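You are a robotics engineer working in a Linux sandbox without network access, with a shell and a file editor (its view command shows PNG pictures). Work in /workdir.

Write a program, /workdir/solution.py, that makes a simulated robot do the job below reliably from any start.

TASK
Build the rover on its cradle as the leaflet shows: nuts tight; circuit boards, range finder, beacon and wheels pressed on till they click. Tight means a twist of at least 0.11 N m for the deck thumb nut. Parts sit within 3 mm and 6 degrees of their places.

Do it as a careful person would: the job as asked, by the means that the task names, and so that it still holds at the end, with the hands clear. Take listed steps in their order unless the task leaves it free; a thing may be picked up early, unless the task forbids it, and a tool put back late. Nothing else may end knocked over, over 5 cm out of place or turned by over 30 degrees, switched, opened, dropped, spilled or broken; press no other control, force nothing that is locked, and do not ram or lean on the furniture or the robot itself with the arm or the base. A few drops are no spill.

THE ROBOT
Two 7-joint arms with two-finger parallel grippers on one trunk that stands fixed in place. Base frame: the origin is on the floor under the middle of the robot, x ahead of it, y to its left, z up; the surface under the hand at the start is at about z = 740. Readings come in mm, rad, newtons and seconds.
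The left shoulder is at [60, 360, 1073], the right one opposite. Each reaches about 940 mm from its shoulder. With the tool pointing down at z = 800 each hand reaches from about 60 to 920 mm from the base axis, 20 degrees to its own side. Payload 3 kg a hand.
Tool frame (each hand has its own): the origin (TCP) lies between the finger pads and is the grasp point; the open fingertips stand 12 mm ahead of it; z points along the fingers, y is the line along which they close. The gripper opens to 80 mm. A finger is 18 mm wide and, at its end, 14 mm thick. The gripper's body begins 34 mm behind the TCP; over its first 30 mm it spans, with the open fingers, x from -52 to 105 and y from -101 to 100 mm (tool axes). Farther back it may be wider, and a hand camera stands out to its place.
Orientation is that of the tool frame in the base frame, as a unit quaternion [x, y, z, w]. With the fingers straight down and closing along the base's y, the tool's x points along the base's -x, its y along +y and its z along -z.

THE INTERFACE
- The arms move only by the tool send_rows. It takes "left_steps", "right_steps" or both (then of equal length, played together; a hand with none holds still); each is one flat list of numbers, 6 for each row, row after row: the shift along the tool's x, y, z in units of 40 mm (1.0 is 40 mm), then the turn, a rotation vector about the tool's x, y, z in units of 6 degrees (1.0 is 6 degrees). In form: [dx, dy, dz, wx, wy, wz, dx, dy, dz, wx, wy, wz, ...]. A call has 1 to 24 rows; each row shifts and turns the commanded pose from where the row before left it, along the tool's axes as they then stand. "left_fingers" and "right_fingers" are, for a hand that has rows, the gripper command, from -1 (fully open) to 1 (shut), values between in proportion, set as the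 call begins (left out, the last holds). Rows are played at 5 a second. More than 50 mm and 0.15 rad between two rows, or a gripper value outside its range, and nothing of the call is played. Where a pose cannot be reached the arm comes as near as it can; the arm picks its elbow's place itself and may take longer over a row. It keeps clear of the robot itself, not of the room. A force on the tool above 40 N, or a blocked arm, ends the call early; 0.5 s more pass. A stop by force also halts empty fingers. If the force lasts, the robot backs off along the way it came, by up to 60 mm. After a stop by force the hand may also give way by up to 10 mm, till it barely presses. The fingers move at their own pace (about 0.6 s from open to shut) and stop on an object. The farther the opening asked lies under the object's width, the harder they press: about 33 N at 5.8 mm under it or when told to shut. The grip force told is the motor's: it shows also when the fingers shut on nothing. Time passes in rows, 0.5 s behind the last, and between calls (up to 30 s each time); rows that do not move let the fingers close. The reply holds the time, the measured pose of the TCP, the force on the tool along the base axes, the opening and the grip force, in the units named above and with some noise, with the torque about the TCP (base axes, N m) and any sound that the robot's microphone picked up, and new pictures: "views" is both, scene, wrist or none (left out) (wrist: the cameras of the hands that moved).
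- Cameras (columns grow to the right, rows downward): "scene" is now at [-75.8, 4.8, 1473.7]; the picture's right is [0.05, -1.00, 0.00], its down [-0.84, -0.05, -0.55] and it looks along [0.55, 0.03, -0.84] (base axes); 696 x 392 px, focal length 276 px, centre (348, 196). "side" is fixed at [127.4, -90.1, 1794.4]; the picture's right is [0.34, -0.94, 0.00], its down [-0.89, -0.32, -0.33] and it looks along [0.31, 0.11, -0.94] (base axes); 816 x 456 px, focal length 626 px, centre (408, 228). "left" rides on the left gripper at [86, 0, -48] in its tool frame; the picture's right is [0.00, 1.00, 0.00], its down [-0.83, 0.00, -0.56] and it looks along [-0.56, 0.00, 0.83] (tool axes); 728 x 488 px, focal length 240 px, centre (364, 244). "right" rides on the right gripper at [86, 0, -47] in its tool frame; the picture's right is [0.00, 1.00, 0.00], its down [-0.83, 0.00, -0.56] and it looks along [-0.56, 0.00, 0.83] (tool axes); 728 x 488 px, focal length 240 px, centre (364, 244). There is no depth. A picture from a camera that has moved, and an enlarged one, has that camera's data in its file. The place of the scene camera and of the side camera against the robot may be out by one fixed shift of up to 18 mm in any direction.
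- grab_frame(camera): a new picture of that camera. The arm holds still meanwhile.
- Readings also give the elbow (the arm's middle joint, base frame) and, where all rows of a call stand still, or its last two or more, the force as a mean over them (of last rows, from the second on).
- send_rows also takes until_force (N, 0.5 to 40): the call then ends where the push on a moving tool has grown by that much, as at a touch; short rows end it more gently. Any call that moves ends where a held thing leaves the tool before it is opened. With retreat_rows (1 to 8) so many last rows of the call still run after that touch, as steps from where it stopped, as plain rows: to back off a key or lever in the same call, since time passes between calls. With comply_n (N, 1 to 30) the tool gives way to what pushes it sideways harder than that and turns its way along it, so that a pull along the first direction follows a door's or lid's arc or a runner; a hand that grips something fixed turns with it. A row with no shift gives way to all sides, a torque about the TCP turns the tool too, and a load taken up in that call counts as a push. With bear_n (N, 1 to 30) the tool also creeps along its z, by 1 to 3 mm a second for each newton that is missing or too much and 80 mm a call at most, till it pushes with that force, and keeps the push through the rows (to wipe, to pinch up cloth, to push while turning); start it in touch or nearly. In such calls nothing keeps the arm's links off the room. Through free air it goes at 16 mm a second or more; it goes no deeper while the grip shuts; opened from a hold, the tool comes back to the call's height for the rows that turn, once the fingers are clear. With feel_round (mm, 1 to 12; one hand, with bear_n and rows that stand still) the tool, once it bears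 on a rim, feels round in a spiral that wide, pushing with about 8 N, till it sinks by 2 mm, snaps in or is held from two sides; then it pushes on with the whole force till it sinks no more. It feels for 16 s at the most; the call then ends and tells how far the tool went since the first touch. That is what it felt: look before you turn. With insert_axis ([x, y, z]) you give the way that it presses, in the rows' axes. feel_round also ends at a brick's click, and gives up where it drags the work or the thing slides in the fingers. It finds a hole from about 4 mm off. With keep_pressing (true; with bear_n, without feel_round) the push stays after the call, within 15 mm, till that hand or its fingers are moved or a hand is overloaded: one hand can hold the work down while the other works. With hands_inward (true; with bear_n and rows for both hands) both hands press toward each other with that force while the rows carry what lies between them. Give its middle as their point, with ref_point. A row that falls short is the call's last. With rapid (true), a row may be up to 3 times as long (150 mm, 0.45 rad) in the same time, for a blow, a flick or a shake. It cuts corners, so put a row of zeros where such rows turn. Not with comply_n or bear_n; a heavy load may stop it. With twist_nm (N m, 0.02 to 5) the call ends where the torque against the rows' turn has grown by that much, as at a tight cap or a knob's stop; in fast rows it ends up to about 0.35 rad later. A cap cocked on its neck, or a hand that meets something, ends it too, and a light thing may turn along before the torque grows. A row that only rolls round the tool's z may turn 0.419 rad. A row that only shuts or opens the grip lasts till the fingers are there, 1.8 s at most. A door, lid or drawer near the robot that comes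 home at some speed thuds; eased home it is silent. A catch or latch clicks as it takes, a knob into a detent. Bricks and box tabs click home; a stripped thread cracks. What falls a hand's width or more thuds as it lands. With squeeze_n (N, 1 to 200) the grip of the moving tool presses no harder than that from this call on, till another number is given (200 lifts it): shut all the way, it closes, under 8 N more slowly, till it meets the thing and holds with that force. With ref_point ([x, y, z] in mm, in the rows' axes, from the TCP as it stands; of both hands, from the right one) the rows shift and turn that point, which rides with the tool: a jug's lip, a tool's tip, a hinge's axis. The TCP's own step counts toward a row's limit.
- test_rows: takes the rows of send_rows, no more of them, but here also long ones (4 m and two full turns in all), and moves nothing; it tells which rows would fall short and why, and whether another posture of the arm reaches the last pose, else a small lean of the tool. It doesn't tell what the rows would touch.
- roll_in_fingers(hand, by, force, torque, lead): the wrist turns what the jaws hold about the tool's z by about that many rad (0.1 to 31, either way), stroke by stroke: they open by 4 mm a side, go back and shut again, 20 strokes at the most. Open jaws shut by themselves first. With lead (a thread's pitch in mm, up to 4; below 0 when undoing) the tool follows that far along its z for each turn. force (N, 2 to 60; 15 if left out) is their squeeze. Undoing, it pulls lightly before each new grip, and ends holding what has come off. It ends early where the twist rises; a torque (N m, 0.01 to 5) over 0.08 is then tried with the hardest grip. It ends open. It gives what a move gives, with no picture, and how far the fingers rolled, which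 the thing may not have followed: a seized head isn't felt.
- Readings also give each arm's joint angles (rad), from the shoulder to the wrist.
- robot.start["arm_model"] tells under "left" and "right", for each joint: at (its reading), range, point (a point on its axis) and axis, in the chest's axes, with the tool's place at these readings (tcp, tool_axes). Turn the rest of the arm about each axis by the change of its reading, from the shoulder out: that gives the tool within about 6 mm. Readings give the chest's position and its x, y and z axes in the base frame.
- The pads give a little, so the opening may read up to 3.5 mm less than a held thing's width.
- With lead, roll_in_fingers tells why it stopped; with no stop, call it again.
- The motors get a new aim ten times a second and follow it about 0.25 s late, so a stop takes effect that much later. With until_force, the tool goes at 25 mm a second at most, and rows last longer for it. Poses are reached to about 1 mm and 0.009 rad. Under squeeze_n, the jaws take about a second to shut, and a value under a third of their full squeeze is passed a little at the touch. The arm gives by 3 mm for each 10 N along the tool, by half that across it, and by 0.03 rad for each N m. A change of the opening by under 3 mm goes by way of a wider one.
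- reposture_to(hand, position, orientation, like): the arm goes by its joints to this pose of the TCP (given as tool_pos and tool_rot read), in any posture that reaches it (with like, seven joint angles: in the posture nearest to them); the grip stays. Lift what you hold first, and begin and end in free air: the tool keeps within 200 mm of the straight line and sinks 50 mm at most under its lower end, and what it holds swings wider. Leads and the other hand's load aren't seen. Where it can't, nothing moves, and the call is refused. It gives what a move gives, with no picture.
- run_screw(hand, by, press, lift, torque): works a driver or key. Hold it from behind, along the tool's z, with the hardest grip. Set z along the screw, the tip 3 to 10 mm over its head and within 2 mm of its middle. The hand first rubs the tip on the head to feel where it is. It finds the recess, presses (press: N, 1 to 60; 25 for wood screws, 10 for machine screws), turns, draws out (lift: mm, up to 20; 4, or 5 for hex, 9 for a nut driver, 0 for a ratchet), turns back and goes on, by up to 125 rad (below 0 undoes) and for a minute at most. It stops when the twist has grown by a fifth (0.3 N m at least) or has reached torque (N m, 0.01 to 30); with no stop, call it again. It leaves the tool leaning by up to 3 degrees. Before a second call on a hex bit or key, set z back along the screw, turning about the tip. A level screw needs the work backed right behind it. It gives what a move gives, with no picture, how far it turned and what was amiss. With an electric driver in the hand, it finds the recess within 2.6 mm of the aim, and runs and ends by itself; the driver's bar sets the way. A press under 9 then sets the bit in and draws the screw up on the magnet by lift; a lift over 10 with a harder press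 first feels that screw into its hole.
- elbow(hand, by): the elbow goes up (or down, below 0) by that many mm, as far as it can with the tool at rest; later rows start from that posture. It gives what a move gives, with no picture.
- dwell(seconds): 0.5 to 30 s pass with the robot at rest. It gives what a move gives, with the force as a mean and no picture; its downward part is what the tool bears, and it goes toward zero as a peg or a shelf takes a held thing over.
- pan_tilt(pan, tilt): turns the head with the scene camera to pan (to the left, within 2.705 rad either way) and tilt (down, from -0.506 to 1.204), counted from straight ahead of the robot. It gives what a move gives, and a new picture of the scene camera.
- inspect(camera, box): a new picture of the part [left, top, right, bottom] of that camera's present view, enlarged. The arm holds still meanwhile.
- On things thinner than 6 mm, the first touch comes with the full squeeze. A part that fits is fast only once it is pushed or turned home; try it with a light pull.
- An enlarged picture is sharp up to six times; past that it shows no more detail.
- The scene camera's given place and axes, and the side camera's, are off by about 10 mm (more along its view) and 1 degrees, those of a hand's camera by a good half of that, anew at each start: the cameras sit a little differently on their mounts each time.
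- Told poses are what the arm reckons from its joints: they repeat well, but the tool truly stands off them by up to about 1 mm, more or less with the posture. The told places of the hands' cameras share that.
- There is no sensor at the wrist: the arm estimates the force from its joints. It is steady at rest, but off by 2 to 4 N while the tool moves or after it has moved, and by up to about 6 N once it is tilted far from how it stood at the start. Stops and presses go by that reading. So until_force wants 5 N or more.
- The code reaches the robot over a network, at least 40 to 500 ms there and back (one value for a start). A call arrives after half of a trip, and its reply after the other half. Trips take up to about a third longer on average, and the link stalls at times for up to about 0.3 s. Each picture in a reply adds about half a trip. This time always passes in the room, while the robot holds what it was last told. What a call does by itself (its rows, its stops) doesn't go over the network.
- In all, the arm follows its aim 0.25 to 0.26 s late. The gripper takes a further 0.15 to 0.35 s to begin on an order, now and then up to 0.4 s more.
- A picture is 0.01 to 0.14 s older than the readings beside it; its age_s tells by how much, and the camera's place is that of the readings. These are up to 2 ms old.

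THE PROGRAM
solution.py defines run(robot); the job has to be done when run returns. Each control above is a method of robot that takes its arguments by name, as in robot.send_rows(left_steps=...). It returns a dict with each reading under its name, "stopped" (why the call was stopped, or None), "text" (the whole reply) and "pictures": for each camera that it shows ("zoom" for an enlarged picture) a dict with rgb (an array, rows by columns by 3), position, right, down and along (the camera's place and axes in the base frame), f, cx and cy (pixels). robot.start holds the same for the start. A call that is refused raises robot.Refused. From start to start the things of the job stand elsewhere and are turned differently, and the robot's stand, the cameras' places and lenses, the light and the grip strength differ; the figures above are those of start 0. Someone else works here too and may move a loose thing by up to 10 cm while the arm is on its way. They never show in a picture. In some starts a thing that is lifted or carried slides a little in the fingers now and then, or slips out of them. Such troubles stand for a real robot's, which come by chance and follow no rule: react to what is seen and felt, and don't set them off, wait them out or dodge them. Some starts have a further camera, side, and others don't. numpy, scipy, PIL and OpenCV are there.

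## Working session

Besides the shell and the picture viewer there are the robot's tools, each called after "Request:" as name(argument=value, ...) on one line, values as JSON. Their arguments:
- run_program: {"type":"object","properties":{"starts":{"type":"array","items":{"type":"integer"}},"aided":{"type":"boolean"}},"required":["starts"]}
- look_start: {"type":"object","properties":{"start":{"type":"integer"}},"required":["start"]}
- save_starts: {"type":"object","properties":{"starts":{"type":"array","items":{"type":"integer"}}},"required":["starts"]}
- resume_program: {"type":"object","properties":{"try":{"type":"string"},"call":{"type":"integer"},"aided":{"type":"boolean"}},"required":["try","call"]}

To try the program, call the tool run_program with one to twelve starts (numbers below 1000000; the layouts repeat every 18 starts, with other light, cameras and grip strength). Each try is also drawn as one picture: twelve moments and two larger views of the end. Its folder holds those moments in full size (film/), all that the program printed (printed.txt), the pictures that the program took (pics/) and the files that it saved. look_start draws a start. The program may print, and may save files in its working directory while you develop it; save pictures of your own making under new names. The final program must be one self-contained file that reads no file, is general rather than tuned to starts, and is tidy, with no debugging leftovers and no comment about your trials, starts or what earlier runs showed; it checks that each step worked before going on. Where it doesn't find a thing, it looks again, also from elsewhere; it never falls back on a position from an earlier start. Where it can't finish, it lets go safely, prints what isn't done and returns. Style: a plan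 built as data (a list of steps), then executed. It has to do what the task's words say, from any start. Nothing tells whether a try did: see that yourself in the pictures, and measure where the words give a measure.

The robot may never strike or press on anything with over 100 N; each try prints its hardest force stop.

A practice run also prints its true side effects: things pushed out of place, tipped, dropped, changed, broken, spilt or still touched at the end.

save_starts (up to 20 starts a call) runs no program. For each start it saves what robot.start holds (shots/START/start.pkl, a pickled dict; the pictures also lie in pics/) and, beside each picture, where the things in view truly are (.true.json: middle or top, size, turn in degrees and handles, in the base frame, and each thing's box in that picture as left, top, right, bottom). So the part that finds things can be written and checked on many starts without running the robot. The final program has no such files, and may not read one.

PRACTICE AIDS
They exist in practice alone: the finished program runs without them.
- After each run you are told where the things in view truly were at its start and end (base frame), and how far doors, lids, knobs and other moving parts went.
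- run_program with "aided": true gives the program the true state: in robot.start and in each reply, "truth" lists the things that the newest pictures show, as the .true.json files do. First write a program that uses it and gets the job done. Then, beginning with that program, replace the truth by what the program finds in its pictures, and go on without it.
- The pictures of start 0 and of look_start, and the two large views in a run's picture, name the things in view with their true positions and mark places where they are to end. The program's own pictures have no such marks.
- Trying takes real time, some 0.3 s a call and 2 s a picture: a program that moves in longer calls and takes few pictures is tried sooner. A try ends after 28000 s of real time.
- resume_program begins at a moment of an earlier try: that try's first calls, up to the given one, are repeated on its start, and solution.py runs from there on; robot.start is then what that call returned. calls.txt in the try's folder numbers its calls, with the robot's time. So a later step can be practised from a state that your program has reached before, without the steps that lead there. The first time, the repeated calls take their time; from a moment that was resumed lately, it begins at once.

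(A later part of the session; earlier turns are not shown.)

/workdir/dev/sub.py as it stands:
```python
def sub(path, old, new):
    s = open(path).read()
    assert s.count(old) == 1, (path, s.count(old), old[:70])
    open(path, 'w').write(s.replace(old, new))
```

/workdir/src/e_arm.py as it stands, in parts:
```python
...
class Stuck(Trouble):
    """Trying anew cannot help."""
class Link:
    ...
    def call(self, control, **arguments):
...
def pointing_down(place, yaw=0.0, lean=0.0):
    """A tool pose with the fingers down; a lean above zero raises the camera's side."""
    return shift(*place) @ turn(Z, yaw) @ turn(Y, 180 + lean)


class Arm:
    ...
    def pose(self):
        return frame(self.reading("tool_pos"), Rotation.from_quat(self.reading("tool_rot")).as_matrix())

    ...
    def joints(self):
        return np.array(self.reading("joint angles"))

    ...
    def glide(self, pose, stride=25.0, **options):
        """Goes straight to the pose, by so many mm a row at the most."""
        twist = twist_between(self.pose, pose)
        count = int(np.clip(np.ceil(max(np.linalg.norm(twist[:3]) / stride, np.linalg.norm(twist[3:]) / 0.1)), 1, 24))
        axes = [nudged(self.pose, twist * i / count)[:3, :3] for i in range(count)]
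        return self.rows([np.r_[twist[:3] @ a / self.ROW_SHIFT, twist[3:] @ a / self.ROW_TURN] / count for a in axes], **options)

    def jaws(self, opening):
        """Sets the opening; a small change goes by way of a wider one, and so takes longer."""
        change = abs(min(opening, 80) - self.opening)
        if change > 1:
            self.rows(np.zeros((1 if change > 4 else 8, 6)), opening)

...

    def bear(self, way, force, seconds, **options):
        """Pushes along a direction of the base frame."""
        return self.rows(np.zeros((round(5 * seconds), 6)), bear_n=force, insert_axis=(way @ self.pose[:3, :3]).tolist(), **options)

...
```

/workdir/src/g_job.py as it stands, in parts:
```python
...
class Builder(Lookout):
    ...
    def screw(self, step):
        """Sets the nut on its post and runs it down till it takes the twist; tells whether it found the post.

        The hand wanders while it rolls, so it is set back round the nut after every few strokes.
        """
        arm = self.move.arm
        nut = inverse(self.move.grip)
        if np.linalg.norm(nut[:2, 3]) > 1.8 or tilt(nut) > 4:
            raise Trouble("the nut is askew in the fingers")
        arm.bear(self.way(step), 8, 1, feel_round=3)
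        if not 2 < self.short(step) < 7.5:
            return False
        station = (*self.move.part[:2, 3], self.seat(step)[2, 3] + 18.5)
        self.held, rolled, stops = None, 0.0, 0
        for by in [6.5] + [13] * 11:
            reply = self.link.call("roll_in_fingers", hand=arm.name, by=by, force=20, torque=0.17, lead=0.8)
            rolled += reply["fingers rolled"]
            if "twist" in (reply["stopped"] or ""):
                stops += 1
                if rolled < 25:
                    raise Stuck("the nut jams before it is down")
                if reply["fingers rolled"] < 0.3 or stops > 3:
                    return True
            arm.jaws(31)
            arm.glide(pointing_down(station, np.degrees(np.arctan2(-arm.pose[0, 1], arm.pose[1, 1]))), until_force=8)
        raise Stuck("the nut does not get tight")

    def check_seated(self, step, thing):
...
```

```bash
cd /workdir; cat dev/hook.py dev/lg.sh dev/ov.py
```

```text
# ============================ DEV HOOK ============================
import os, pickle, time, traceback, json
np.set_printoptions(precision=2, suppress=True, linewidth=200)
CFG = json.load(open('/workdir/dev/cfg.json'))
CFG = {**CFG, **CFG.get('per', {}).get(os.getcwd().split('start')[-1], {})}
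_LOG = open('log.txt', 'w'); _N = [0]; _T0 = time.time(); _B = [None]
def log(*a):
    print(*a, file=_LOG, flush=True)
def pstr(T): return f"{T[:3,3]} {Rotation.from_matrix(T[:3,:3]).as_euler('xyz',degrees=True).round(1)}"
def tstr(a, b):
    t = twist_between(a, b); return f"{t[:3]} {np.degrees(t[3:]).round(1)}"
_ROUTINE = ('clock', 'left', 'right', 'chest', 'head')
_call = Link.call
def call(self, control, **k):
    _N[0] += 1
    try: r = _call(self, control, **k)
    except Trouble as e:
        log(f'#{_N[0]} {control} REFUSED {e}'); raise
    if control in ('inspect', 'grab_frame'): return r
    h = k.get('hand') or ('left' if 'left_steps' in k else 'right')
    o = {a: (np.round(b, 2).tolist() if not isinstance(b, (str, bool)) else b) for a, b in k.items() if not a.endswith('_steps') and a not in ('hand', 'like', 'orientation', 'position')}
    extra = [l[:150] for l in r['text'].split('\n') if l.strip() and not l.startswith(_ROUTINE) and not l.startswith(('stopped', 'stops so'))]
    n = len(k.get(h + '_steps', [])) // 6
    log(f"#{_N[0]} {r['clock']:.0f}s {control[:6]} {h[0]} {n or ''} {o or ''} -> {r[h+'_tool_pos']} F{r[h+'_contact_force']} T{r[h+'_wrist_torque']} w{r[h+'_gripper_width']} g{r[h+'_grasp_force']}", *([f"q{np.array(r[h+'_joint angles'])}"] if control in ('roll_in_fingers', 'elbow') or 'bear_n' in k or CFG.get('joints') else []), *extra, *([f"STOP<{r['stopped'].split('; the commanded')[0].replace('stopped in ','')[:170]}>"] if r['stopped'] else []),
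        *[f'KEY {a}' for a, b in r.items() if not a.startswith(_ROUTINE + ('stopped', 'the ', 'fingers rolled', 'strokes', 'stops so')) and a not in ('text', 'stopped', 'pictures')])
    return r
Link.call = call
_glide = Arm.glide
def glide(self, pose, *a, **k):
    r = _glide(self, pose, *a, **k); log('      miss', tstr(pose, self.pose)); return r
Arm.glide = glide
_alook = Arm.look
_VIEWS = []
def alook(self, *a, **k):
    v = _alook(self, *a, **k); v.n = _N[0]; v.drawn = {}; _VIEWS.append(v)
    os.makedirs('my', exist_ok=True)
    pickle.dump(dict(f=v.f, cx=v.centre[0] + .5, cy=v.centre[1] + .5, tool=v.tool, opening=v.opening, arm=self.name, mount=self.mount, light=self.light, scene=_dump_scene()), open(f'my/{v.n:04d}.pkl', 'wb'))
    cv2.imwrite(f'my/{v.n:04d}.png', v.rgb[..., ::-1], [cv2.IMWRITE_PNG_COMPRESSION, 1])
    return v
Arm.look = alook
def _flush():
    for v in _VIEWS: pickle.dump(v.drawn, open(f'my/{v.n:04d}.fit', 'wb'))
    _VIEWS.clear()
def _key(t):
    for n, x in _B[0].scene.rover.items():
        if x is t: return n
    return t.kind.name
_refit = Scene.refit
def refit(self, views, thing, *a, **k):
    p = thing.pose; s = _refit(self, views, thing, *a, **k)
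    log(f'   refit {_key(thing)} v{[v.n for v in views]} s={s:.2f} d={tstr(p, thing.pose)}')
    for v in views: v.drawn[_key(thing)] = (thing.kind.name, thing.pose)
    return s
Scene.refit = refit
_fit = fit; _SUP = [0]
def fit(*a, **k):
    r = _fit(*a, **k); _SUP[0] = r[1]; return r
_rr = Scene.refit_rover
def rr(self, views, *a, **k):
    p = self.rover['chassis'].pose; s = _rr(self, views, *a, **k)
    log(f"   rover v{[v.n for v in views]} s={_SUP[0]:.2f}{'' if s else ' NO'} d={tstr(p, self.rover['chassis'].pose)} at {pstr(self.rover['chassis'].pose)}")
    for v in views:
        for n, t in self.rover.items(): v.drawn[n] = (t.kind.name, t.pose)
    return s
Scene.refit_rover = rr
_spot = Scene.spot
def spot(self, views, kind, *a, **k):
    f = _spot(self, views, kind, *a, **k)
    log(f'   spot {kind.name} v{[v.n for v in views][:2]}', *[f'| {m:.2f} {pstr(p)}' for m, p in f])
    for v in views:
        for i, (m, p) in enumerate(f): v.drawn[f'{kind.name}{i}'] = (kind.name, p)
    return f
Scene.spot = spot
_plan = Builder.plan
def plan(self, step, thing, *a):
    t = time.process_time(); m = _plan(self, step, thing, *a)
    if not m: log('   plan NONE', thing.kind.name, pstr(thing.pose)); return m
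    log(f'   plan {m.arm.name} {thing.kind.name} direct={m.direct} w={m.width} take {pstr(m.start @ m.grip)} leave {pstr(m.goal @ m.grip)} q={m.goal_joints} {time.process_time()-t:.1f}s')
    return m
Builder.plan = plan
_short = Builder.short; _S = [0]
def short(self, step):
    s = _short(self, step); (s != _S[0]) and log(f'   short {s:.2f} off {tstr(self.tool_at(step, s), self.move.arm.pose)}'); _S[0] = s; return s
Builder.short = short
_line_up = Builder.line_up; _OFF = set()
def line_up(self, step):
    _line_up(self, step)
    for w, d in CFG.get('offset', {}).items():
        if w in step.name and step.name not in _OFF:
            _OFF.add(step.name); log('   FORCED OFFSET', d); self.move.grip = self.move.grip @ shift(*d); self.move.arm.glide(self.tool_at(step, step.depth + 4))
Builder.line_up = line_up
_tinit = Trouble.__init__
def tinit(self, *a):
    log('   !! TROUBLE', *a); print(_N[0], str(a[0])[-48:], end='; '); _tinit(self, *a)
Trouble.__init__ = tinit
def _dump_scene():
    s = _B[0] and _B[0].scene
    return s and dict(bench=s.bench, leaflet=s.leaflet, rover={n: (t.kind.name, t.pose) for n, t in s.rover.items()}, loose=[(t.kind.name, t.pose) for t in s.loose])
def _load_scene(d):
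    s = Scene(d['bench']); s.leaflet = d['leaflet']; K = dict(KINDS, chassis=FRAME)
    s.rover = {n: Thing(K[k], frame(p[:3, 3], Rotation.from_matrix(p[:3, :3]).as_matrix())) for n, (k, p) in d['rover'].items()}; s.loose = [Thing(K[k], p) for k, p in d['loose']]
    return s
def topple(self, step, up):
    kind = step.kind
    def plan(step, thing, *a):
        self.scene.settle(thing); relief = Relief(self.scene, [thing])
        spots, costs = free_spots(relief, self.scene, thing, self.arms[int(self.seat(step)[1, 3] < 0)], 40)
        goals = np.array([shift(*s) @ kind.resting(turn(Z, y) @ (UPRIGHT if up else UPSIDE_DOWN)) for s in spots for y in range(0, 360, 45)])
        return choose_move(self.arms, relief, kind, thing.pose @ kind.spins, goals, LEANS, np.repeat(costs, 8))
    self.plan = plan
    self.pick(step); self.set_down(self.move.goal, self.move.goal_joints); del self.plan
    log('   TOPPLED', up, pstr(self.move.goal)); self.survey()
_insert = Builder.insert; _DROPPED = set()
def insert(self, step):
    if step.name in CFG.get('drop', {}) and step.name not in _DROPPED:
        _DROPPED.add(step.name); arm = self.move.arm; d = CFG['drop'][step.name]
        if d == 'seat': self.travel(arm, raised(self.tool_at(step, step.depth + 5), 45), self.move.goal_joints)
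        else: arm.glide(shift(*d) @ arm.pose)
        log('   DROPPED', d); arm.jaws(80); arm.jaws(0)
    _insert(self, step)
Builder.insert = insert
_wwr = wrong_way_round
def wrong_way_round(view, wheel):
    r = _wwr(view, wheel); log('   wheel side', 'FLIP' if r else 'kept', 'eye', unit(moved(inverse(wheel), view.camera[:3, 3]))[2].round(2)); return r
_fit_part = Builder.fit_part
def fit_part(self, step):
    if step.name in self.scene.rover or any(w in step.name for w in CFG.get('skip', ())): return
    _flush()
    log(f'=== {step.name} after call {_N[0]} real {time.time()-_T0:.0f}s cpu {time.process_time():.0f}s')
    st = dict(self.link.readings); st['pictures'] = {a.name: a.lens for a in self.arms}
    pickle.dump(dict(scene=_dump_scene(), start=st, arms=[(a.mount, a.light) for a in self.arms]), open(f'state_{_N[0]}.pkl', 'wb'))
    if step.name == CFG.get('stop'): raise SystemError('stop')
    if step.name in CFG.get('topple', {}): topple(self, step, CFG['topple'][step.name])
    _fit_part(self, step)
    if step.name in self.scene.rover:
        p = self.scene.rover[step.name].pose; log('   SEATED', tstr(step.kind.aligned(self.seat(step), p), p))
Builder.fit_part = fit_part
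_binit = Builder.__init__
def binit(self, robot):
    _B[0] = self
    if robot.start['clock'] < 1: return _binit(self, robot)
    d = pickle.load(open(f"/workdir/runs/{CFG['try']}/state_{CFG.get('state', CFG['call'])}.pkl", 'rb')); _N[0] = CFG['call']
    now = dict(robot.start); robot.start = d['start']; _binit(self, robot)
    self.link.readings.update({k: v for k, v in now.items() if k != 'pictures'})
    self.scene = _load_scene(d['scene'])
    for a, (m, l) in zip(self.arms, d['arms']): a.mount, a.light = m, l
    self.find_bench = lambda: None
Builder.__init__ = binit
_run = run
def run(robot):
    try:
        if CFG.get('exp'): exec(open('/workdir/dev/' + CFG['exp']).read(), dict(globals(), b=Builder(robot), robot=robot))
        else: _run(robot)
    except Exception as e:
        log(traceback.format_exc()); print('EXC', repr(e)[:80], 'call', _N[0])
    _flush(); log(f'=== end real {time.time()-_T0:.0f}s cpu {time.process_time():.0f}s')
#!/bin/bash
# usage: lg.sh RUN [from-pattern [to-pattern]]
f=$(ls -d /workdir/runs/$1* | tail -1)/log.txt
if [ -n "$2" ]; then sed -n "/$2/,/${3:-=== end}/p" $f; else cat $f; fi | grep -v "miss\|repost.*g[0-9.]*$" | sed 's/ T\[[^]]*\]//; s/  */ /g; s/\[ /[/g' | cut -c1-${W:-260}
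# usage: ov.py RUN n1 n2 ... [-r raw] [-g gain] [-s scale] [-c cols] -> v/ov.png
exec(open('/workdir/dev/dlib.py').read())
import argparse
ap=argparse.ArgumentParser(); ap.add_argument('run'); ap.add_argument('ns',nargs='+'); ap.add_argument('-r',action='store_true'); ap.add_argument('-g',type=float,default=1.5); ap.add_argument('-s',type=float,default=1.0); ap.add_argument('-c',type=int,default=2); ap.add_argument('-o',default='v/ov.png')
A=ap.parse_args()
def rundir(r): return sorted(glob.glob(f'/workdir/runs/{r}*'))[-1]
K=dict(KINDS,chassis=FRAME); ims=[]
for n in A.ns:
    r=A.run
    if ':' in n: r,n=n.split(':')
    p=f'{rundir(r)}/my/{int(n):04d}'; d=loadpic(p); v=View(d,d['tool'],d['mount'],d['opening'])
    dr=pickle.load(open(p+'.fit','rb')) if os.path.exists(p+'.fit') else {}
    img=(255*(v.rgb[...,::-1]/255.)**(1/A.g)).astype(np.uint8)
    if not A.r:
        items=[(K[k].shape,T) for k,T in dr.values()]
        for it in items+v.hand[1:]:
            v.hiders=[x for x in v.hand+items if x is not it]; img=draw(v,[it],img)
    cv2.putText(img,str(n),(4,16),0,.6,(255,255,255)); ims.append(cv2.resize(img,None,fx=A.s,fy=A.s,interpolation=cv2.INTER_AREA) if A.s!=1 else img)
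h,w=max(i.shape[0] for i in ims),max(i.shape[1] for i in ims); c=min(A.c,len(ims)); out=np.zeros((h*-(-len(ims)//c),w*c,3),np.uint8)
for k,i in enumerate(ims): out[k//c*h:k//c*h+i.shape[0],k%c*w:k%c*w+i.shape[1]]=i
cv2.imwrite(A.o,out)
```

```bash
cd /workdir; W=230 dev/lg.sh 021_start187 '^=== shield' '^#372 ' | head -60; ls runs/021_start187/my | grep png | tail -75 | tr '\n' ' '
```

```text
=== shield after call 333 real 2322s cpu 74s
 plan right shield direct=True w=54 take [651.38 -391.88 759.04] [-180. 0. -115.6] leave [623.75 -0.98 841.04] [-179.8 -0.2 -0.5] q=[0.57 0.65 0. 1.74 0. 0.74 -2.57] 0.1s
 spot shield v[335] | 0.47 [651.2 -391.29 739.42] [-0.2 -0.1 -115.7]
 plan right shield direct=True w=54 take [651.15 -391.38 762.1 ] [-180. 0. -115.7] leave [623.75 -0.98 841.04] [-179.8 -0.2 -0.5] q=[0.57 0.65 0. 1.74 0. 0.74 -2.57] 0.1s
#336 1230s send_r r 3 -> [651.4, -390.8, 802.7] F[0.1, -1.6, 2.7] w61.4 g0.0
 refit shield v[335, 337] s=0.53 d=[-0.12 -0.12 0.71] [-0.1 0.2 -0. ]
#338 1232s send_r r 1 -> [651.1, -391.8, 783.9] F[0.5, -1.0, 0.7] w61.4 g0.0
#339 1234s send_r r 1 {'until_force': 8} -> [650.8, -391.4, 763.5] F[-1.0, -1.4, 1.6] w61.4 g0.0
#340 1236s send_r r 1 {'right_fingers': 1.0} -> [650.8, -391.5, 763.0] F[-1.5, -0.8, 1.7] w52.9 g31.8
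#341 1238s send_r r 3 -> [650.3, -391.7, 822.8] F[0.4, -1.2, 1.3] w52.9 g32.2
#342 1240s repost r -> [624.8, -2.3, 897.5] F[0.0, -0.9, 1.9] w0.0 g24.7 STOP<stopped (right hand): the held thing left the tool>
 !! TROUBLE stopped (right hand): the held thing left the tool; the commanded pose is now the measured one
 spot shield v[343]
 spot shield v[344]
 !! TROUBLE the part is not where it was
#347 1250s send_r l 1 {'left_fingers': -1.0} -> [600.3, 288.6, 1071.6] F[0.4, 0.3, -0.2] w79.9 g0.1
#355 1261s send_r r 1 {'right_fingers': -1.0} -> [597.1, -290.0, 1071.6] F[-1.5, 0.2, 0.6] w79.5 g0.0
 rover v[348, 356] s=0.40 d=[-0.65 0.87 0.46] [0.1 0.1 0.1] at [627.78 -0.19 775.76] [0. 0. -0.3]
 spot deck v[349, 350]
 spot wheel v[349, 350] | 0.45 [689.91 -149.94 777.67] [46.7 -89.9 43.3] | 0.43 [688.57 149.85 777.55] [104.4 -89.7 -14.3]
 spot shield v[349, 350]
 spot battery v[349, 350]
 spot controller v[349, 350]
 spot motor v[349, 350]
 spot beacon v[349, 350] | 0.42 [445.37 -92.25 747.44] [0.7 0.2 -0.7]
 spot finder v[349, 350] | 0.34 [572.7 -254.13 745.99] [0.2 -0.3 -120.4]
 spot nut v[349, 350]
 spot spacer v[349, 350]
 rover v[363, 370] s=0.45 d=[-0.08 -0.05 0.01] [0. -0. 0.] at [627.7 -0.24 775.77] [0. 0. -0.3]
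 spot deck v[364, 365]
 spot wheel v[364, 365] | 0.46 [689.48 -150.27 779.45] [-108.8 -88.4 -160.9] | 0.45 [688.6 149.83 777.58] [94.9 -89.5 -4.9]
 spot shield v[364, 365]
 spot battery v[364, 365]
 spot controller v[364, 365]
 spot motor v[364, 365]
 spot beacon v[364, 365] | 0.42 [445.58 -92.23 747.55] [0.7 0.6 -7.6]
 spot finder v[364, 365] | 0.34 [572.78 -253.84 745.83] [-0.1 -0.2 -120.6]
 spot nut v[364, 365]
 spot spacer v[364, 365]
 rover v[377, 384] s=0.00 NO d=[0. 0. 0.] [0. 0. 0.] at [627.7 -0.24 775.77] [0. 0. -0.3]
 spot deck v[378, 379]
 spot wheel v[378, 379] | 0.47 [689.45 -150.87 778.85] [-107. -87.9 -163. ] | 0.47 [687.88 150.55 778.86] [-35.7 -89.5 125.9]
 spot shield v[378, 379]
 spot battery v[378, 379]
 spot controller v[378, 379]
 spot motor v[378, 379]
 spot beacon v[378, 379] | 0.43 [445.81 -92.93 747.56] [0.7 0. -5.3] | 0.28 [700.63 -530.52 751.24] [176.2 87.9 19.8]
 spot finder v[378, 379] | 0.30 [573.65 -254.53 746.76] [1.2 -0.2 -120.7]
 spot nut v[378, 379]
 spot spacer v[378, 379]
 rover v[391, 398] s=0.41 d=[0.93 -0.06 0.28] [-0. -0. 0.1] at [628.64 -0.31 776.06] [-0. 0. -0.2]
 spot deck v[392, 393]
 spot wheel v[392, 393] | 0.46 [688.7 150.37 777.3 ] [174.4 -88.5 -83.9] | 0.41 [689.78 -150.1 778.56] [-7.3 -89.3 97.5]
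 spot shield v[392, 393]
 spot battery v[392, 393]
 spot controller v[392, 393]
 spot motor v[392, 393]
 spot beacon v[392, 393] | 0.42 [445.16 -92.5 747.66] [0. 0.7 -1.4]
 spot finder v[392, 393] | 0.39 [572.35 -254.17 746.84] [0.1 -0.8 -120.4]
 spot nut v[392, 393]
0263.png 0270.png 0272.png 0289.png 0291.png 0298.png 0300.png 0317.png 0319.png 0327.png 0329.png 0335.png 0337.png 0343.png 0344.png 0348.png 0349.png 0350.png 0351.png 0352.png 0356.png 0357.png 0358.png 0359.png 0360.png 0363.png 0364.png 0365.png 0366.png 0367.png 0370.png 0371.png 0372.png 0373.png 0374.png 0377.png 0378.png 0379.png 0380.png 0381.png 0384.png 0385.png 0386.png 0387.png 0388.png 0391.png 0392.png 0393.png 0394.png 0395.png 0398.png 0399.png 0400.png 0401.png 0402.png 0405.png 0406.png 0407.png 0408.png 0409.png 0412.png 0413.png 0414.png 0415.png 0416.png 0419.png 0420.png 0421.png 0422.png 0423.png 0426.png 0427.png 0428.png 0429.png 0430.png 
```

```bash
cd /workdir; python3 dev/ov.py 021_start187 344 357 358 359 -r -s 0.9
```

```text
(no output)
```

View /workdir/v/ov.png

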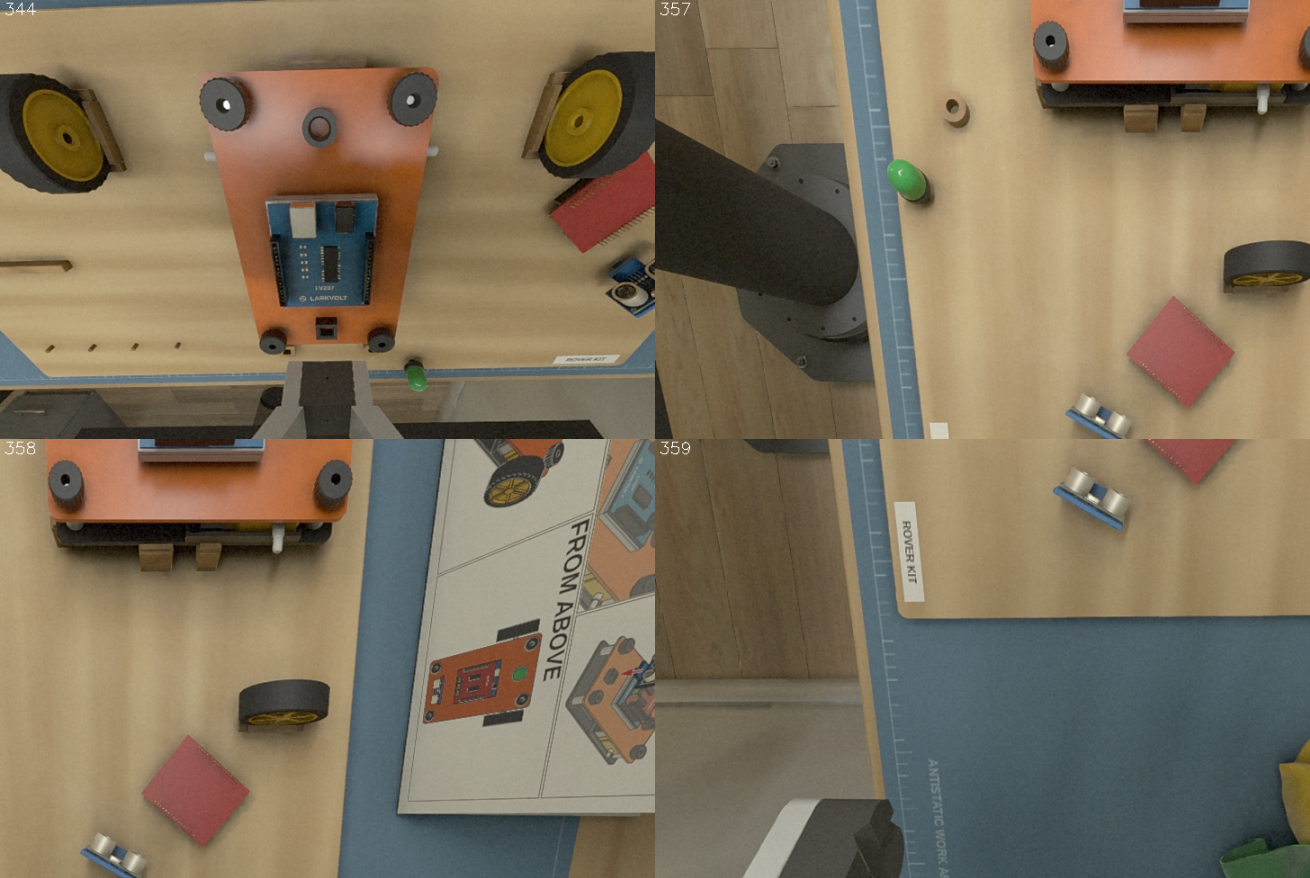

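```bash
cd /workdir; grep -h "plan .* nut direct=True" runs/02[01]*/log.txt | awk '{print $2, $(NF-1)}' | tr -d ']' | awk '{b=sprintf("%.1f",int(($2+4)*2)/2-4); c[$1" "b]++} END{for(k in c) print k, c[k]}' | sort -k1,1 -k2,2g | tr '\n' ';'; echo; grep -c "held thing left\|has slipped out" runs/0{15,16,17,18,19,20,21}*/log.txt | grep -v ":0" | tr '\n' ' '; ls -d runs/0{15,16,17,18,19,20,21}* | wc -l; W=250 dev/lg.sh 023 | grep roll_i | head -20
```

```text
left -3.0 6;left -2.5 2;left -2.0 2;left -1.5 15;left -1.0 11;left -0.5 8;left 0.0 1;left 0.5 1;left 1.0 1;right -3.0 9;right -2.5 11;right -2.0 35;right -1.5 37;right -1.0 33;right -0.5 38;right 0.0 28;right 0.5 19;right 1.0 42;
runs/015_start100/log.txt:2 runs/015_start102/log.txt:2 runs/015_start104/log.txt:1 runs/015_start106/log.txt:1 runs/015_start108/log.txt:4 runs/018_start122/log.txt:2 runs/018_start123/log.txt:6 runs/018_start129/log.txt:2 runs/019_start152/log.txt:2 runs/019_start155/log.txt:4 runs/019_start159/log.txt:2 runs/019_start160/log.txt:6 runs/019_start161/log.txt:1 runs/020_start165/log.txt:2 runs/020_start174/log.txt:2 runs/020_start175/log.txt:4 runs/021_start184/log.txt:6 runs/021_start187/log.txt:2 70
#275 880s roll_i r {'by': -13, 'force': 20, 'torque': 0.17, 'lead': -0.8} -> [605.4, -9.9, 821.9] F[-0.5, -0.2, -1.1] w30.7 g0.1 q[-0.02 0.79 0.67 1.77 -0.66 0.83 -2.62] fingers rolled: -13.003 strokes: 5
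#277 890s roll_i r {'by': 2.6, 'force': 20, 'torque': 0.17, 'lead': 0.8} -> [607.2, -10.2, 819.5] F[0.2, -0.3, -4.0] w31.0 g0.1 q[0.45 0.65 0.13 1.81 -0.12 0.68 0.08] fingers rolled: 2.601 strokes: 2
#279 904s roll_i r {'by': 3.5, 'force': 20, 'torque': 0.17, 'lead': 0.8} -> [606.4, -12.6, 819.3] F[-1.0, -0.9, -3.4] w31.4 g0.2 q[0.67 0.65 -0.1 1.82 0.09 0.67 1.16] fingers rolled: 3.491 strokes: 2
#281 926s roll_i r {'by': 5.2, 'force': 20, 'torque': 0.17, 'lead': 0.8} -> [605.0, -12.3, 818.5] F[0.4, 0.0, -1.8] w31.4 g0.0 q[0.67 0.65 -0.11 1.83 0.1 0.67 1.25] fingers rolled: 5.201 strokes: 3
#284 963s roll_i r {'by': 13, 'force': 20, 'torque': 0.17, 'lead': 0.8} -> [605.3, -12.1, 817.3] F[-0.7, -0.3, -2.6] w31.0 g0.1 q[0.66 0.65 -0.1 1.83 0.09 0.67 1.09] fingers rolled: 7.016 strokes: 4 STOP<the twist at the wrist rose to the torque aske
#287 984s roll_i r {'by': 13, 'force': 20, 'torque': 0.17, 'lead': 0.8} -> [603.7, -11.8, 818.6] F[0.6, 0.6, -2.4] w30.1 g0.1 q[0.13 0.72 0.47 1.81 -0.46 0.73 -1.58] fingers rolled: 0.384 strokes: 2 STOP<the twist at the wrist rose to the torque aske
```

```bash
cd /workdir; for f in runs/0{1,2}*/log.txt; do awk -v f=$f '/^=== /{s=$2" "$3} /TROUBLE.*(held thing left|slipped out)/{print f, s}' $f; done | sed 's/runs.//; s/.log.txt//' | tr '\n' ';'; ls -d runs/0{1,2}* | wc -l; python3 - <<'E'
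import pickle
d=pickle.load(open('runs/021_start187/state_333.pkl','rb'))
for a in ('left','right'): print(a, d['start']['arm_model'][a]['range'])
E
W=220 dev/lg.sh 021_start194 '^=== rear left nut' | grep "roll_i\|===\|TROUBLE" | head -40
```

```text
015_start100 rear right;015_start102 deck after;015_start108 battery after;015_start108 controller after;018_start122 rear right;018_start123 battery after;018_start123 range finder;018_start123 range finder;018_start129 right wheel;019_start152 left wheel;019_start152 right wheel;019_start155 left motor;019_start155 controller after;019_start159 left wheel;019_start159 right wheel;019_start160 left motor;019_start160 front left;019_start160 left wheel;019_start160 right wheel;020_start165 left motor;020_start174 deck after;020_start175 front left;020_start175 rear left;021_start184 deck after;021_start184 controller after;021_start184 range finder;021_start187 shield after;80
left [[-2.86234, 2.86234], [-1.72788, 1.72788], [-2.86234, 2.86234], [0.10472, 3.03687], [-2.86234, 2.86234], [-0.57596, 3.12414], [-3.64774, 2.07694]]
right [[-2.86234, 2.86234], [-1.72788, 1.72788], [-2.86234, 2.86234], [0.10472, 3.03687], [-2.86234, 2.86234], [-0.57596, 3.12414], [-3.64774, 2.07694]]
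=== rear left nut after call 190 real 506s cpu 52s
#209 343s roll_i r {'by': 6.5, 'force': 20, 'torque': 0.17, 'lead': 0.8} -> [756.5, -111.8, 823.6] F[0.8, 0.8, 0.2] w31.1 g0.2 fingers rolled: 6.493 strokes: 4 KEY fingers rolled KEY strokes
#211 395s roll_i r {'by': 13, 'force': 20, 'torque': 0.17, 'lead': 0.8} -> [756.0, -110.4, 818.7] F[0.2, 0.3, -0.2] w31.1 g0.0 fingers rolled: 13.003 strokes: 6 KEY fingers rolled KEY strokes
#213 448s roll_i r {'by': 13, 'force': 20, 'torque': 0.17, 'lead': 0.8} -> [757.5, -110.9, 818.1] F[0.5, 1.9, -0.1] w31.1 g0.0 fingers rolled: 13.003 strokes: 6 KEY fingers rolled KEY strokes
#215 509s roll_i r {'by': 13, 'force': 20, 'torque': 0.17, 'lead': 0.8} -> [756.4, -111.2, 818.5] F[0.5, 0.9, 0.1] w30.1 g0.1 fingers rolled: 8.954 strokes: 8 STOP<the twist at the wrist rose to the torque asked for> KEY
#217 548s roll_i r {'by': 13, 'force': 20, 'torque': 0.17, 'lead': 0.8} -> [756.7, -111.2, 819.4] F[0.0, 1.4, 0.1] w30.4 g0.1 fingers rolled: 3.229 strokes: 5 STOP<the twist at the wrist rose to the torque asked for> KEY
#219 610s roll_i r {'by': 13, 'force': 20, 'torque': 0.17, 'lead': 0.8} -> [756.3, -111.7, 819.7] F[0.7, 0.0, 0.4] w29.7 g0.0 fingers rolled: 9.512 strokes: 8 STOP<the twist at the wrist rose to the torque asked for> KEY
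#222 676s roll_i r {'by': 13, 'force': 20, 'torque': 0.17, 'lead': 0.8} -> [755.2, -111.5, 819.7] F[1.1, 2.5, 0.2] w29.7 g0.0 fingers rolled: 10.472 strokes: 8 KEY fingers rolled KEY strokes
#225 705s roll_i r {'by': 13, 'force': 20, 'torque': 0.17, 'lead': 0.8} -> [756.6, -110.9, 819.6] F[1.1, 1.4, -0.3] w29.7 g0.0 fingers rolled: 2.164 strokes: 4 STOP<the twist at the wrist rose to the torque asked for> KE
=== rear right nut after call 226 real 1281s cpu 56s
#244 764s roll_i r {'by': 6.5, 'force': 20, 'torque': 0.17, 'lead': 0.8} -> [755.8, -191.2, 819.4] F[-0.1, 0.8, 0.3] w31.1 g0.1 fingers rolled: 6.493 strokes: 4 KEY fingers rolled KEY strokes
#246 816s roll_i r {'by': 13, 'force': 20, 'torque': 0.17, 'lead': 0.8} -> [755.7, -190.9, 817.7] F[0.5, 1.9, 0.2] w31.1 g0.1 fingers rolled: 13.003 strokes: 6 KEY fingers rolled KEY strokes
#248 869s roll_i r {'by': 13, 'force': 20, 'torque': 0.17, 'lead': 0.8} -> [755.5, -191.3, 817.8] F[0.3, 1.7, 0.1] w31.1 g0.0 fingers rolled: 13.003 strokes: 6 KEY fingers rolled KEY strokes
#250 943s roll_i r {'by': 13, 'force': 20, 'torque': 0.17, 'lead': 0.8} -> [756.3, -191.3, 818.0] F[0.5, 0.8, 0.2] w31.1 g0.1 fingers rolled: 9.215 strokes: 9 KEY fingers rolled KEY strokes
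#252 1011s roll_i r {'by': 13, 'force': 20, 'torque': 0.17, 'lead': 0.8} -> [755.4, -191.6, 819.7] F[-0.2, 0.5, -0.8] w30.8 g0.1 fingers rolled: 8.465 strokes: 8 KEY fingers rolled KEY strokes
#254 1083s roll_i r {'by': 13, 'force': 20, 'torque': 0.17, 'lead': 0.8} -> [755.8, -192.9, 818.7] F[0.6, 1.5, -0.6] w31.1 g0.1 fingers rolled: 10.996 strokes: 9 KEY fingers rolled KEY strokes
#256 1107s roll_i r {'by': 13, 'force': 20, 'torque': 0.17, 'lead': 0.8} -> [755.8, -191.6, 818.8] F[1.9, 0.5, 1.5] w31.1 g0.1 fingers rolled: 1.065 strokes: 4 STOP<the twist at the wrist rose to the torque asked for> KE
#258 1172s roll_i r {'by': 13, 'force': 20, 'torque': 0.17, 'lead': 0.8} -> [755.6, -191.0, 819.2] F[1.8, 1.4, -1.0] w30.8 g0.1 fingers rolled: 9.372 strokes: 8 KEY fingers rolled KEY strokes
#260 1240s roll_i r {'by': 13, 'force': 20, 'torque': 0.17, 'lead': 0.8} -> [754.7, -192.3, 819.4] F[1.0, 1.5, -0.3] w29.7 g0.0 fingers rolled: 13.003 strokes: 7 KEY fingers rolled KEY strokes
#263 1309s roll_i r {'by': 13, 'force': 20, 'torque': 0.17, 'lead': 0.8} -> [755.4, -192.9, 819.5] F[1.3, 1.7, -1.3] w29.7 g0.1 fingers rolled: 12.043 strokes: 8 KEY fingers rolled KEY strokes
#266 1348s roll_i r {'by': 13, 'force': 20, 'torque': 0.17, 'lead': 0.8} -> [756.1, -192.4, 818.2] F[0.7, 1.1, 0.2] w30.1 g0.0 fingers rolled: 3.7 strokes: 4 STOP<the twist at the wrist rose to the torque asked for> KEY 
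#268 1412s roll_i r {'by': 13, 'force': 20, 'torque': 0.17, 'lead': 0.8} -> [756.0, -191.9, 819.6] F[0.8, 1.4, -0.1] w29.7 g0.0 fingers rolled: 11.886 strokes: 8 KEY fingers rolled KEY strokes
 !! TROUBLE the nut does not get tight
=== end real 2650s cpu 62s
```

```bash
cd /workdir; cp -r src src_old8; python3 - <<'E'
exec(open('dev/sub.py').read())
sub('src/g_job.py', '''        """Sets the nut on its post and runs it down till it takes the twist; tells whether it found the post.

        The hand wanders while it rolls, so it is set back round the nut after every few strokes.
        """''', '''        """Sets the nut on its post and runs it down till it has twice taken the twist; tells whether it found the post.

        The twist is well over what counts as tight; it is eased where the fingers keep slipping round the nut.
        """''')
sub('src/g_job.py', '''            reply = self.link.call("roll_in_fingers", hand=arm.name, by=by, force=20, torque=0.17, lead=0.8)
            rolled += reply["fingers rolled"]
            if "twist" in (reply["stopped"] or ""):
                stops += 1
                if rolled < 25:
                    raise Stuck("the nut jams before it is down")
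                if reply["fingers rolled"] < 0.3 or stops > 3:
                    return True
            arm.jaws(31)
            arm.glide(pointing_down(station, np.degrees(np.arctan2(-arm.pose[0, 1], arm.pose[1, 1]))), until_force=8)
        raise Stuck("the nut does not get tight")
''', '''            twist = float(np.interp(rolled, (40, 75), (0.17, 0.13)))
            reply = self.link.call("roll_in_fingers", hand=arm.name, by=by, force=20, torque=twist, lead=0.8)
            rolled, stop = rolled + reply["fingers rolled"], reply["stopped"] or ""
            stops += "twist" in stop
            if "nothing" in stop or stops and rolled < 25:
                raise Stuck("the nut does not run down its post")
            if stops == 2:
                return True
            arm.unwind(station)
        raise Stuck("the nut does not get tight")
''')
sub('src/e_arm.py', '''    def bear(self, way''', '''    def unwind(self, place):
        """Sets the open hand back round a nut, for it wanders as it rolls, and turns the wrist back from its limit."""
        self.jaws(31)
        for _ in range(3):
            yaw = np.arctan2(-self.pose[0, 1], self.pose[1, 1]) + np.clip(self.joints[6], 0, 2.2)
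            self.glide(pointing_down(place, np.degrees(yaw)), until_force=8)
            if self.joints[6] < 1:
                break

    def bear(self, way''')
E
W=250 dev/lg.sh 023 | sed -n 1,40p | cut -c1-200; ls runs/023*
```

```text
start [0.86 0.67 -0.31 1.83 0.3 0.68 2.03] [603.7 -12.6 819.1] 680.5
#274 830s send_r r 21 {'until_force': 8} -> [600.9, -12.6, 819.6] F[-1.6, -0.6, -2.3] w30.7 g0.3 q[0.56 0.64 0.01 1.84 -0.01 0.68 0.58] STOP<row 19 (right hand): the force on the tool changed by as mu
#275 880s roll_i r {'by': -13, 'force': 20, 'torque': 0.17, 'lead': -0.8} -> [605.4, -9.9, 821.9] F[-0.5, -0.2, -1.1] w30.7 g0.1 q[-0.02 0.79 0.67 1.77 -0.66 0.83 -2.62] fingers rolled: -13.003 stroke
#276 882s send_r r 5 {'until_force': 8} -> [603.8, -12.2, 819.7] F[0.6, 0.1, -1.9] w30.4 g0.1 q[0.02 0.76 0.6 1.8 -0.59 0.77 -2.24]
#277 890s roll_i r {'by': 2.6, 'force': 20, 'torque': 0.17, 'lead': 0.8} -> [607.2, -10.2, 819.5] F[0.2, -0.3, -4.0] w31.0 g0.1 q[0.45 0.65 0.13 1.81 -0.12 0.68 0.08] fingers rolled: 2.601 strokes: 2
#278 895s send_r r 23 {'until_force': 8} -> [603.2, -13.0, 819.7] F[0.6, -1.8, -2.6] w31.0 g0.0 q[0.06 0.73 0.55 1.81 -0.54 0.74 -1.95]
#279 904s roll_i r {'by': 3.5, 'force': 20, 'torque': 0.17, 'lead': 0.8} -> [606.4, -12.6, 819.3] F[-1.0, -0.9, -3.4] w31.4 g0.2 q[0.67 0.65 -0.1 1.82 0.09 0.67 1.16] fingers rolled: 3.491 strokes: 2
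#280 908s send_r r 20 {'until_force': 8} -> [604.1, -13.1, 819.0] F[1.3, -1.1, -0.5] w31.4 g0.0 q[0.3 0.66 0.28 1.83 -0.27 0.68 -0.58]
#281 926s roll_i r {'by': 5.2, 'force': 20, 'torque': 0.17, 'lead': 0.8} -> [605.0, -12.3, 818.5] F[0.4, 0.0, -1.8] w31.4 g0.0 q[0.67 0.65 -0.11 1.83 0.1 0.67 1.25] fingers rolled: 5.201 strokes: 3
#282 932s send_r r 24 {'until_force': 8} -> [603.8, -11.7, 818.6] F[-1.2, -1.3, -1.3] w31.4 g0.0 q[0.24 0.68 0.35 1.82 -0.34 0.7 -0.87]
#283 935s send_r r 14 {'until_force': 8} -> [603.1, -13.4, 818.4] F[1.5, -0.1, -1.3] w31.4 g0.0 q[0.03 0.75 0.59 1.81 -0.58 0.76 -2.06]
#284 963s roll_i r {'by': 13, 'force': 20, 'torque': 0.17, 'lead': 0.8} -> [605.3, -12.1, 817.3] F[-0.7, -0.3, -2.6] w31.0 g0.1 q[0.66 0.65 -0.1 1.83 0.09 0.67 1.09] fingers rolled: 7.016 strokes: 4 S
#285 968s send_r r 24 {'until_force': 8} -> [603.3, -12.0, 820.0] F[0.2, 0.6, -2.5] w31.0 g0.0 q[0.23 0.68 0.36 1.83 -0.36 0.7 -1.03]
#286 971s send_r r 12 {'until_force': 8} -> [603.9, -12.8, 818.6] F[0.5, -1.3, -2.5] w31.0 g0.0 q[0.04 0.75 0.57 1.81 -0.57 0.75 -2.08]
#287 984s roll_i r {'by': 13, 'force': 20, 'torque': 0.17, 'lead': 0.8} -> [603.7, -11.8, 818.6] F[0.6, 0.6, -2.4] w30.1 g0.1 q[0.13 0.72 0.47 1.81 -0.46 0.73 -1.58] fingers rolled: 0.384 strokes: 2 S
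#288 985s send_r r 3 -> [604.0, -12.0, 877.8] F[1.0, 1.1, -3.2] w30.1 g0.1 q[0.09 0.61 0.53 1.83 -0.4 0.82 -1.62]
=== end real 362s cpu 1s
calls.txt
film
film.png
log.txt
my
pics
printed.txt
solution.py
```

```bash
cd /workdir; W=250 dev/lg.sh 022 | grep "roll_i\|bear_n" | sed 's/{[^}]*}//' | cut -c1-190 | head; grep -n "roll_in" runs/021_start181/calls.txt | head -20 | cut -c1-200
```

```text
#275 864s roll_i r  -> [602.1, -12.8, 821.0] F[1.0, -0.5, -2.5] w0.0 g15.5 q[0.33 0.66 0.26 1.82 -0.27 0.71 -0.77] fingers rolled: 0.0 strokes: 0 STOP<the grip shut on nothing>
213:213 331.8 s roll_in_fingers
215:215 389.1 s roll_in_fingers
217:217 438.4 s roll_in_fingers
219:219 472.8 s roll_in_fingers
221:221 484.7 s roll_in_fingers
240:240 533.7 s roll_in_fingers
242:242 582.9 s roll_in_fingers
244:244 631.4 s roll_in_fingers
246:246 665.4 s roll_in_fingers
249:249 679.5 s roll_in_fingers
268:268 729.2 s roll_in_fingers
270:270 777.3 s roll_in_fingers
272:272 825.1 s roll_in_fingers
274:274 864.6 s roll_in_fingers
277:277 868.9 s roll_in_fingers
280:280 873.1 s roll_in_fingers
283:283 877.5 s roll_in_fingers
286:286 882.1 s roll_in_fingers
289:289 886.6 s roll_in_fingers
292:292 891.1 s roll_in_fingers
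```

View /workdir/runs/023_start181/film.png

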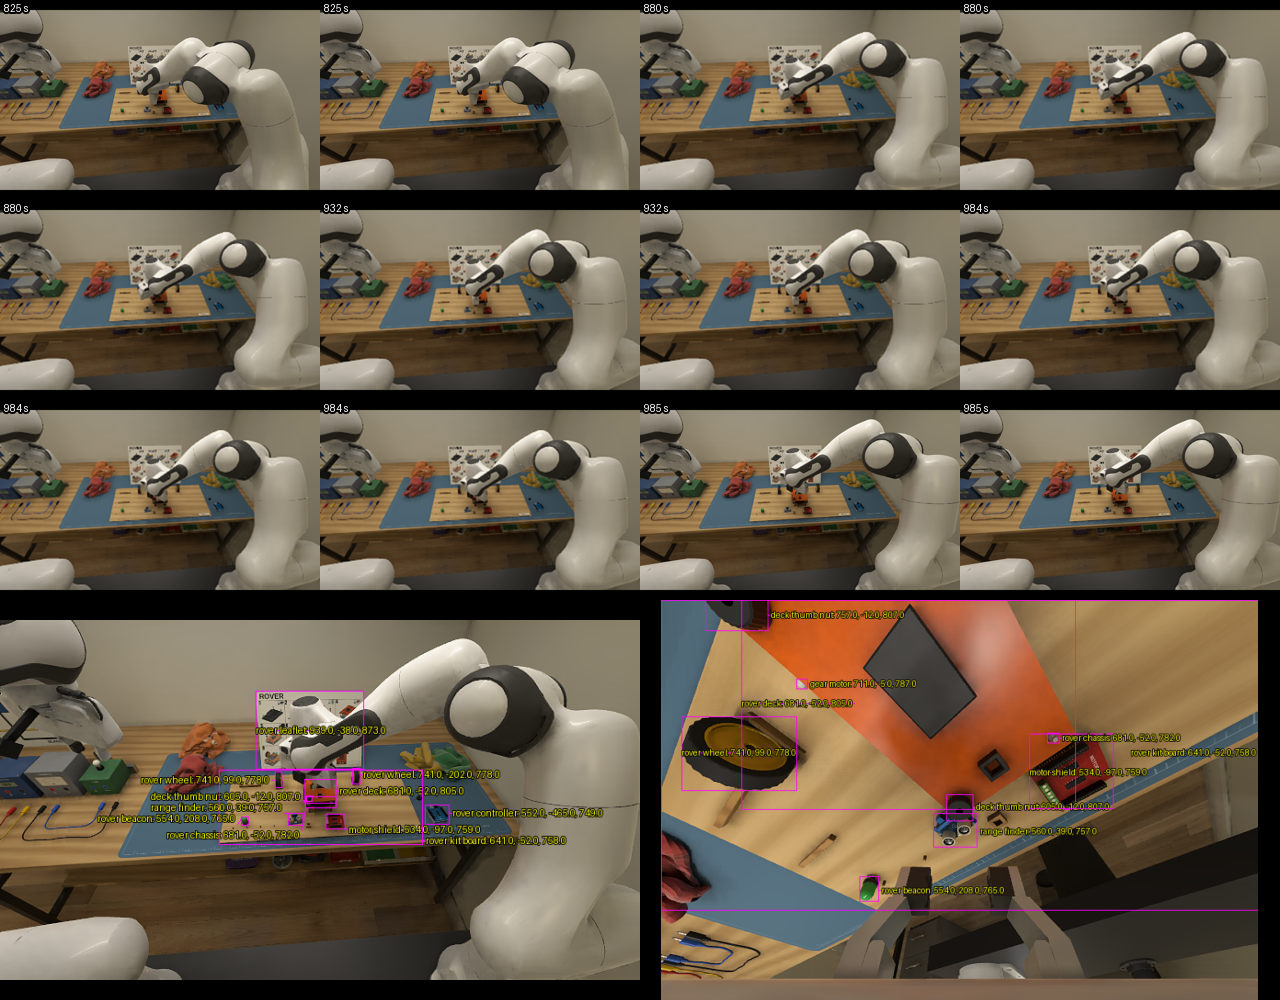

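```bash
cd /workdir; grep "spot finder" runs/021_start181/log.txt | head -3 | cut -c1-200; ls runs/021_start181/state_* | tr '\n' ' '; python3 - <<'E'
import pickle, numpy as np
np.set_printoptions(precision=2, suppress=True)
d=pickle.load(open('runs/021_start181/state_250.pkl','rb'))
for k,p in d['scene']['loose']: print(k,p[:3,3],p[2,:3])
E
W=250 dev/lg.sh 021_start181 '^#266 ' '^#277 ' | cut -c1-220
```

```text
   spot finder v[15, 16] | 0.36 [583.9   41.93 747.66] [  -0.    -0.8 -174.8]
runs/021_start181/state_110.pkl runs/021_start181/state_131.pkl runs/021_start181/state_151.pkl runs/021_start181/state_173.pkl runs/021_start181/state_193.pkl runs/021_start181/state_222.pkl runs/021_start181/state_25.pkl runs/021_start181/state_250.pkl runs/021_start181/state_46.pkl runs/021_start181/state_67.pkl runs/021_start181/state_88.pkl wheel [ 741.26 -198.78  778.22] [ 1.   -0.06  0.01]
wheel [739.73  99.72 781.12] [ 1.   -0.05 -0.01]
shield [532.58 -92.09 747.62] [-0.01 -0.01  1.  ]
controller [ 552.18 -465.33  736.84] [ 0.02 -0.01  1.  ]
beacon [552.45 209.12 749.71] [-0.04  0.01  1.  ]
finder [583.9   41.93 747.66] [ 0.01 -0.    1.  ]
nut [ 484.66 -283.83  747.24] [0. 0. 1.]
nut [ 633.14 -426.39  739.24] [0. 0. 1.]
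#266 703s send_r r 7 {'until_force': 8} -> [603.8, -10.6, 820.8] F[0.1, 0.9, -0.6] w18.9 g21.0 STOP<row 6 (right hand): the force on the tool changed by as much as was asked>
#267 710s send_r r 5 {'bear_n': 8, 'insert_axis': [0.01, -0.01, 1.0], 'feel_round': 3} -> [603.0, -12.4, 820.3] F[1.1, 1.2, -1.9] w18.9 g20.7 the right tool went since the first touch: [-0.7, -1.6, -0.6] STOP<row 5 (righ
 short 4.46 off [-0.6 -1.91 -0.01] [0.3 -0.1 0.4]
#268 729s roll_i r {'by': 6.5, 'force': 20, 'torque': 0.17, 'lead': 0.8} -> [602.4, -11.4, 819.7] F[-0.9, -1.7, -1.6] w31.0 g0.1 fingers rolled: 6.493 strokes: 3 KEY fingers rolled KEY strokes
#269 730s send_r r 1 {'until_force': 8} -> [603.6, -12.9, 818.4] F[0.4, -1.6, -1.0] w31.0 g0.1
#270 777s roll_i r {'by': 13, 'force': 20, 'torque': 0.17, 'lead': 0.8} -> [603.0, -10.9, 817.3] F[0.2, -1.3, -2.4] w31.0 g0.0 fingers rolled: 13.003 strokes: 5 KEY fingers rolled KEY strokes
#271 778s send_r r 1 {'until_force': 8} -> [603.5, -12.5, 818.9] F[-2.0, -1.8, -1.8] w31.0 g0.0
#272 825s roll_i r {'by': 13, 'force': 20, 'torque': 0.17, 'lead': 0.8} -> [606.3, -10.9, 820.1] F[0.4, 1.1, -2.5] w30.7 g0.0 fingers rolled: 13.003 strokes: 5 KEY fingers rolled KEY strokes
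#273 826s send_r r 1 {'until_force': 8} -> [603.7, -12.5, 819.2] F[1.3, 0.1, -2.0] w30.7 g0.1
#274 865s roll_i r {'by': 13, 'force': 20, 'torque': 0.17, 'lead': 0.8} -> [601.8, -14.0, 820.4] F[-0.2, -0.9, -2.4] w0.0 g15.8 fingers rolled: 0.0 strokes: 0 STOP<the grip shut on nothing> KEY fingers rolled KEY strokes
#275 866s send_r r 1 {'right_fingers': 0.22} -> [601.7, -14.0, 820.4] F[-0.2, -1.3, -2.1] w31.0 g0.0
#276 866s send_r r 1 {'until_force': 8} -> [604.0, -12.3, 819.7] F[-0.1, -1.3, -1.2] w31.0 g0.1
#277 869s roll_i r {'by': 13, 'force': 20, 'torque': 0.17, 'lead': 0.8} -> [604.0, -12.3, 819.3] F[0.4, -1.3, -1.7] w0.0 g16.6 fingers rolled: 0.0 strokes: 0 STOP<the jaws are shut, and hold nothing> KEY fingers rolled K
```

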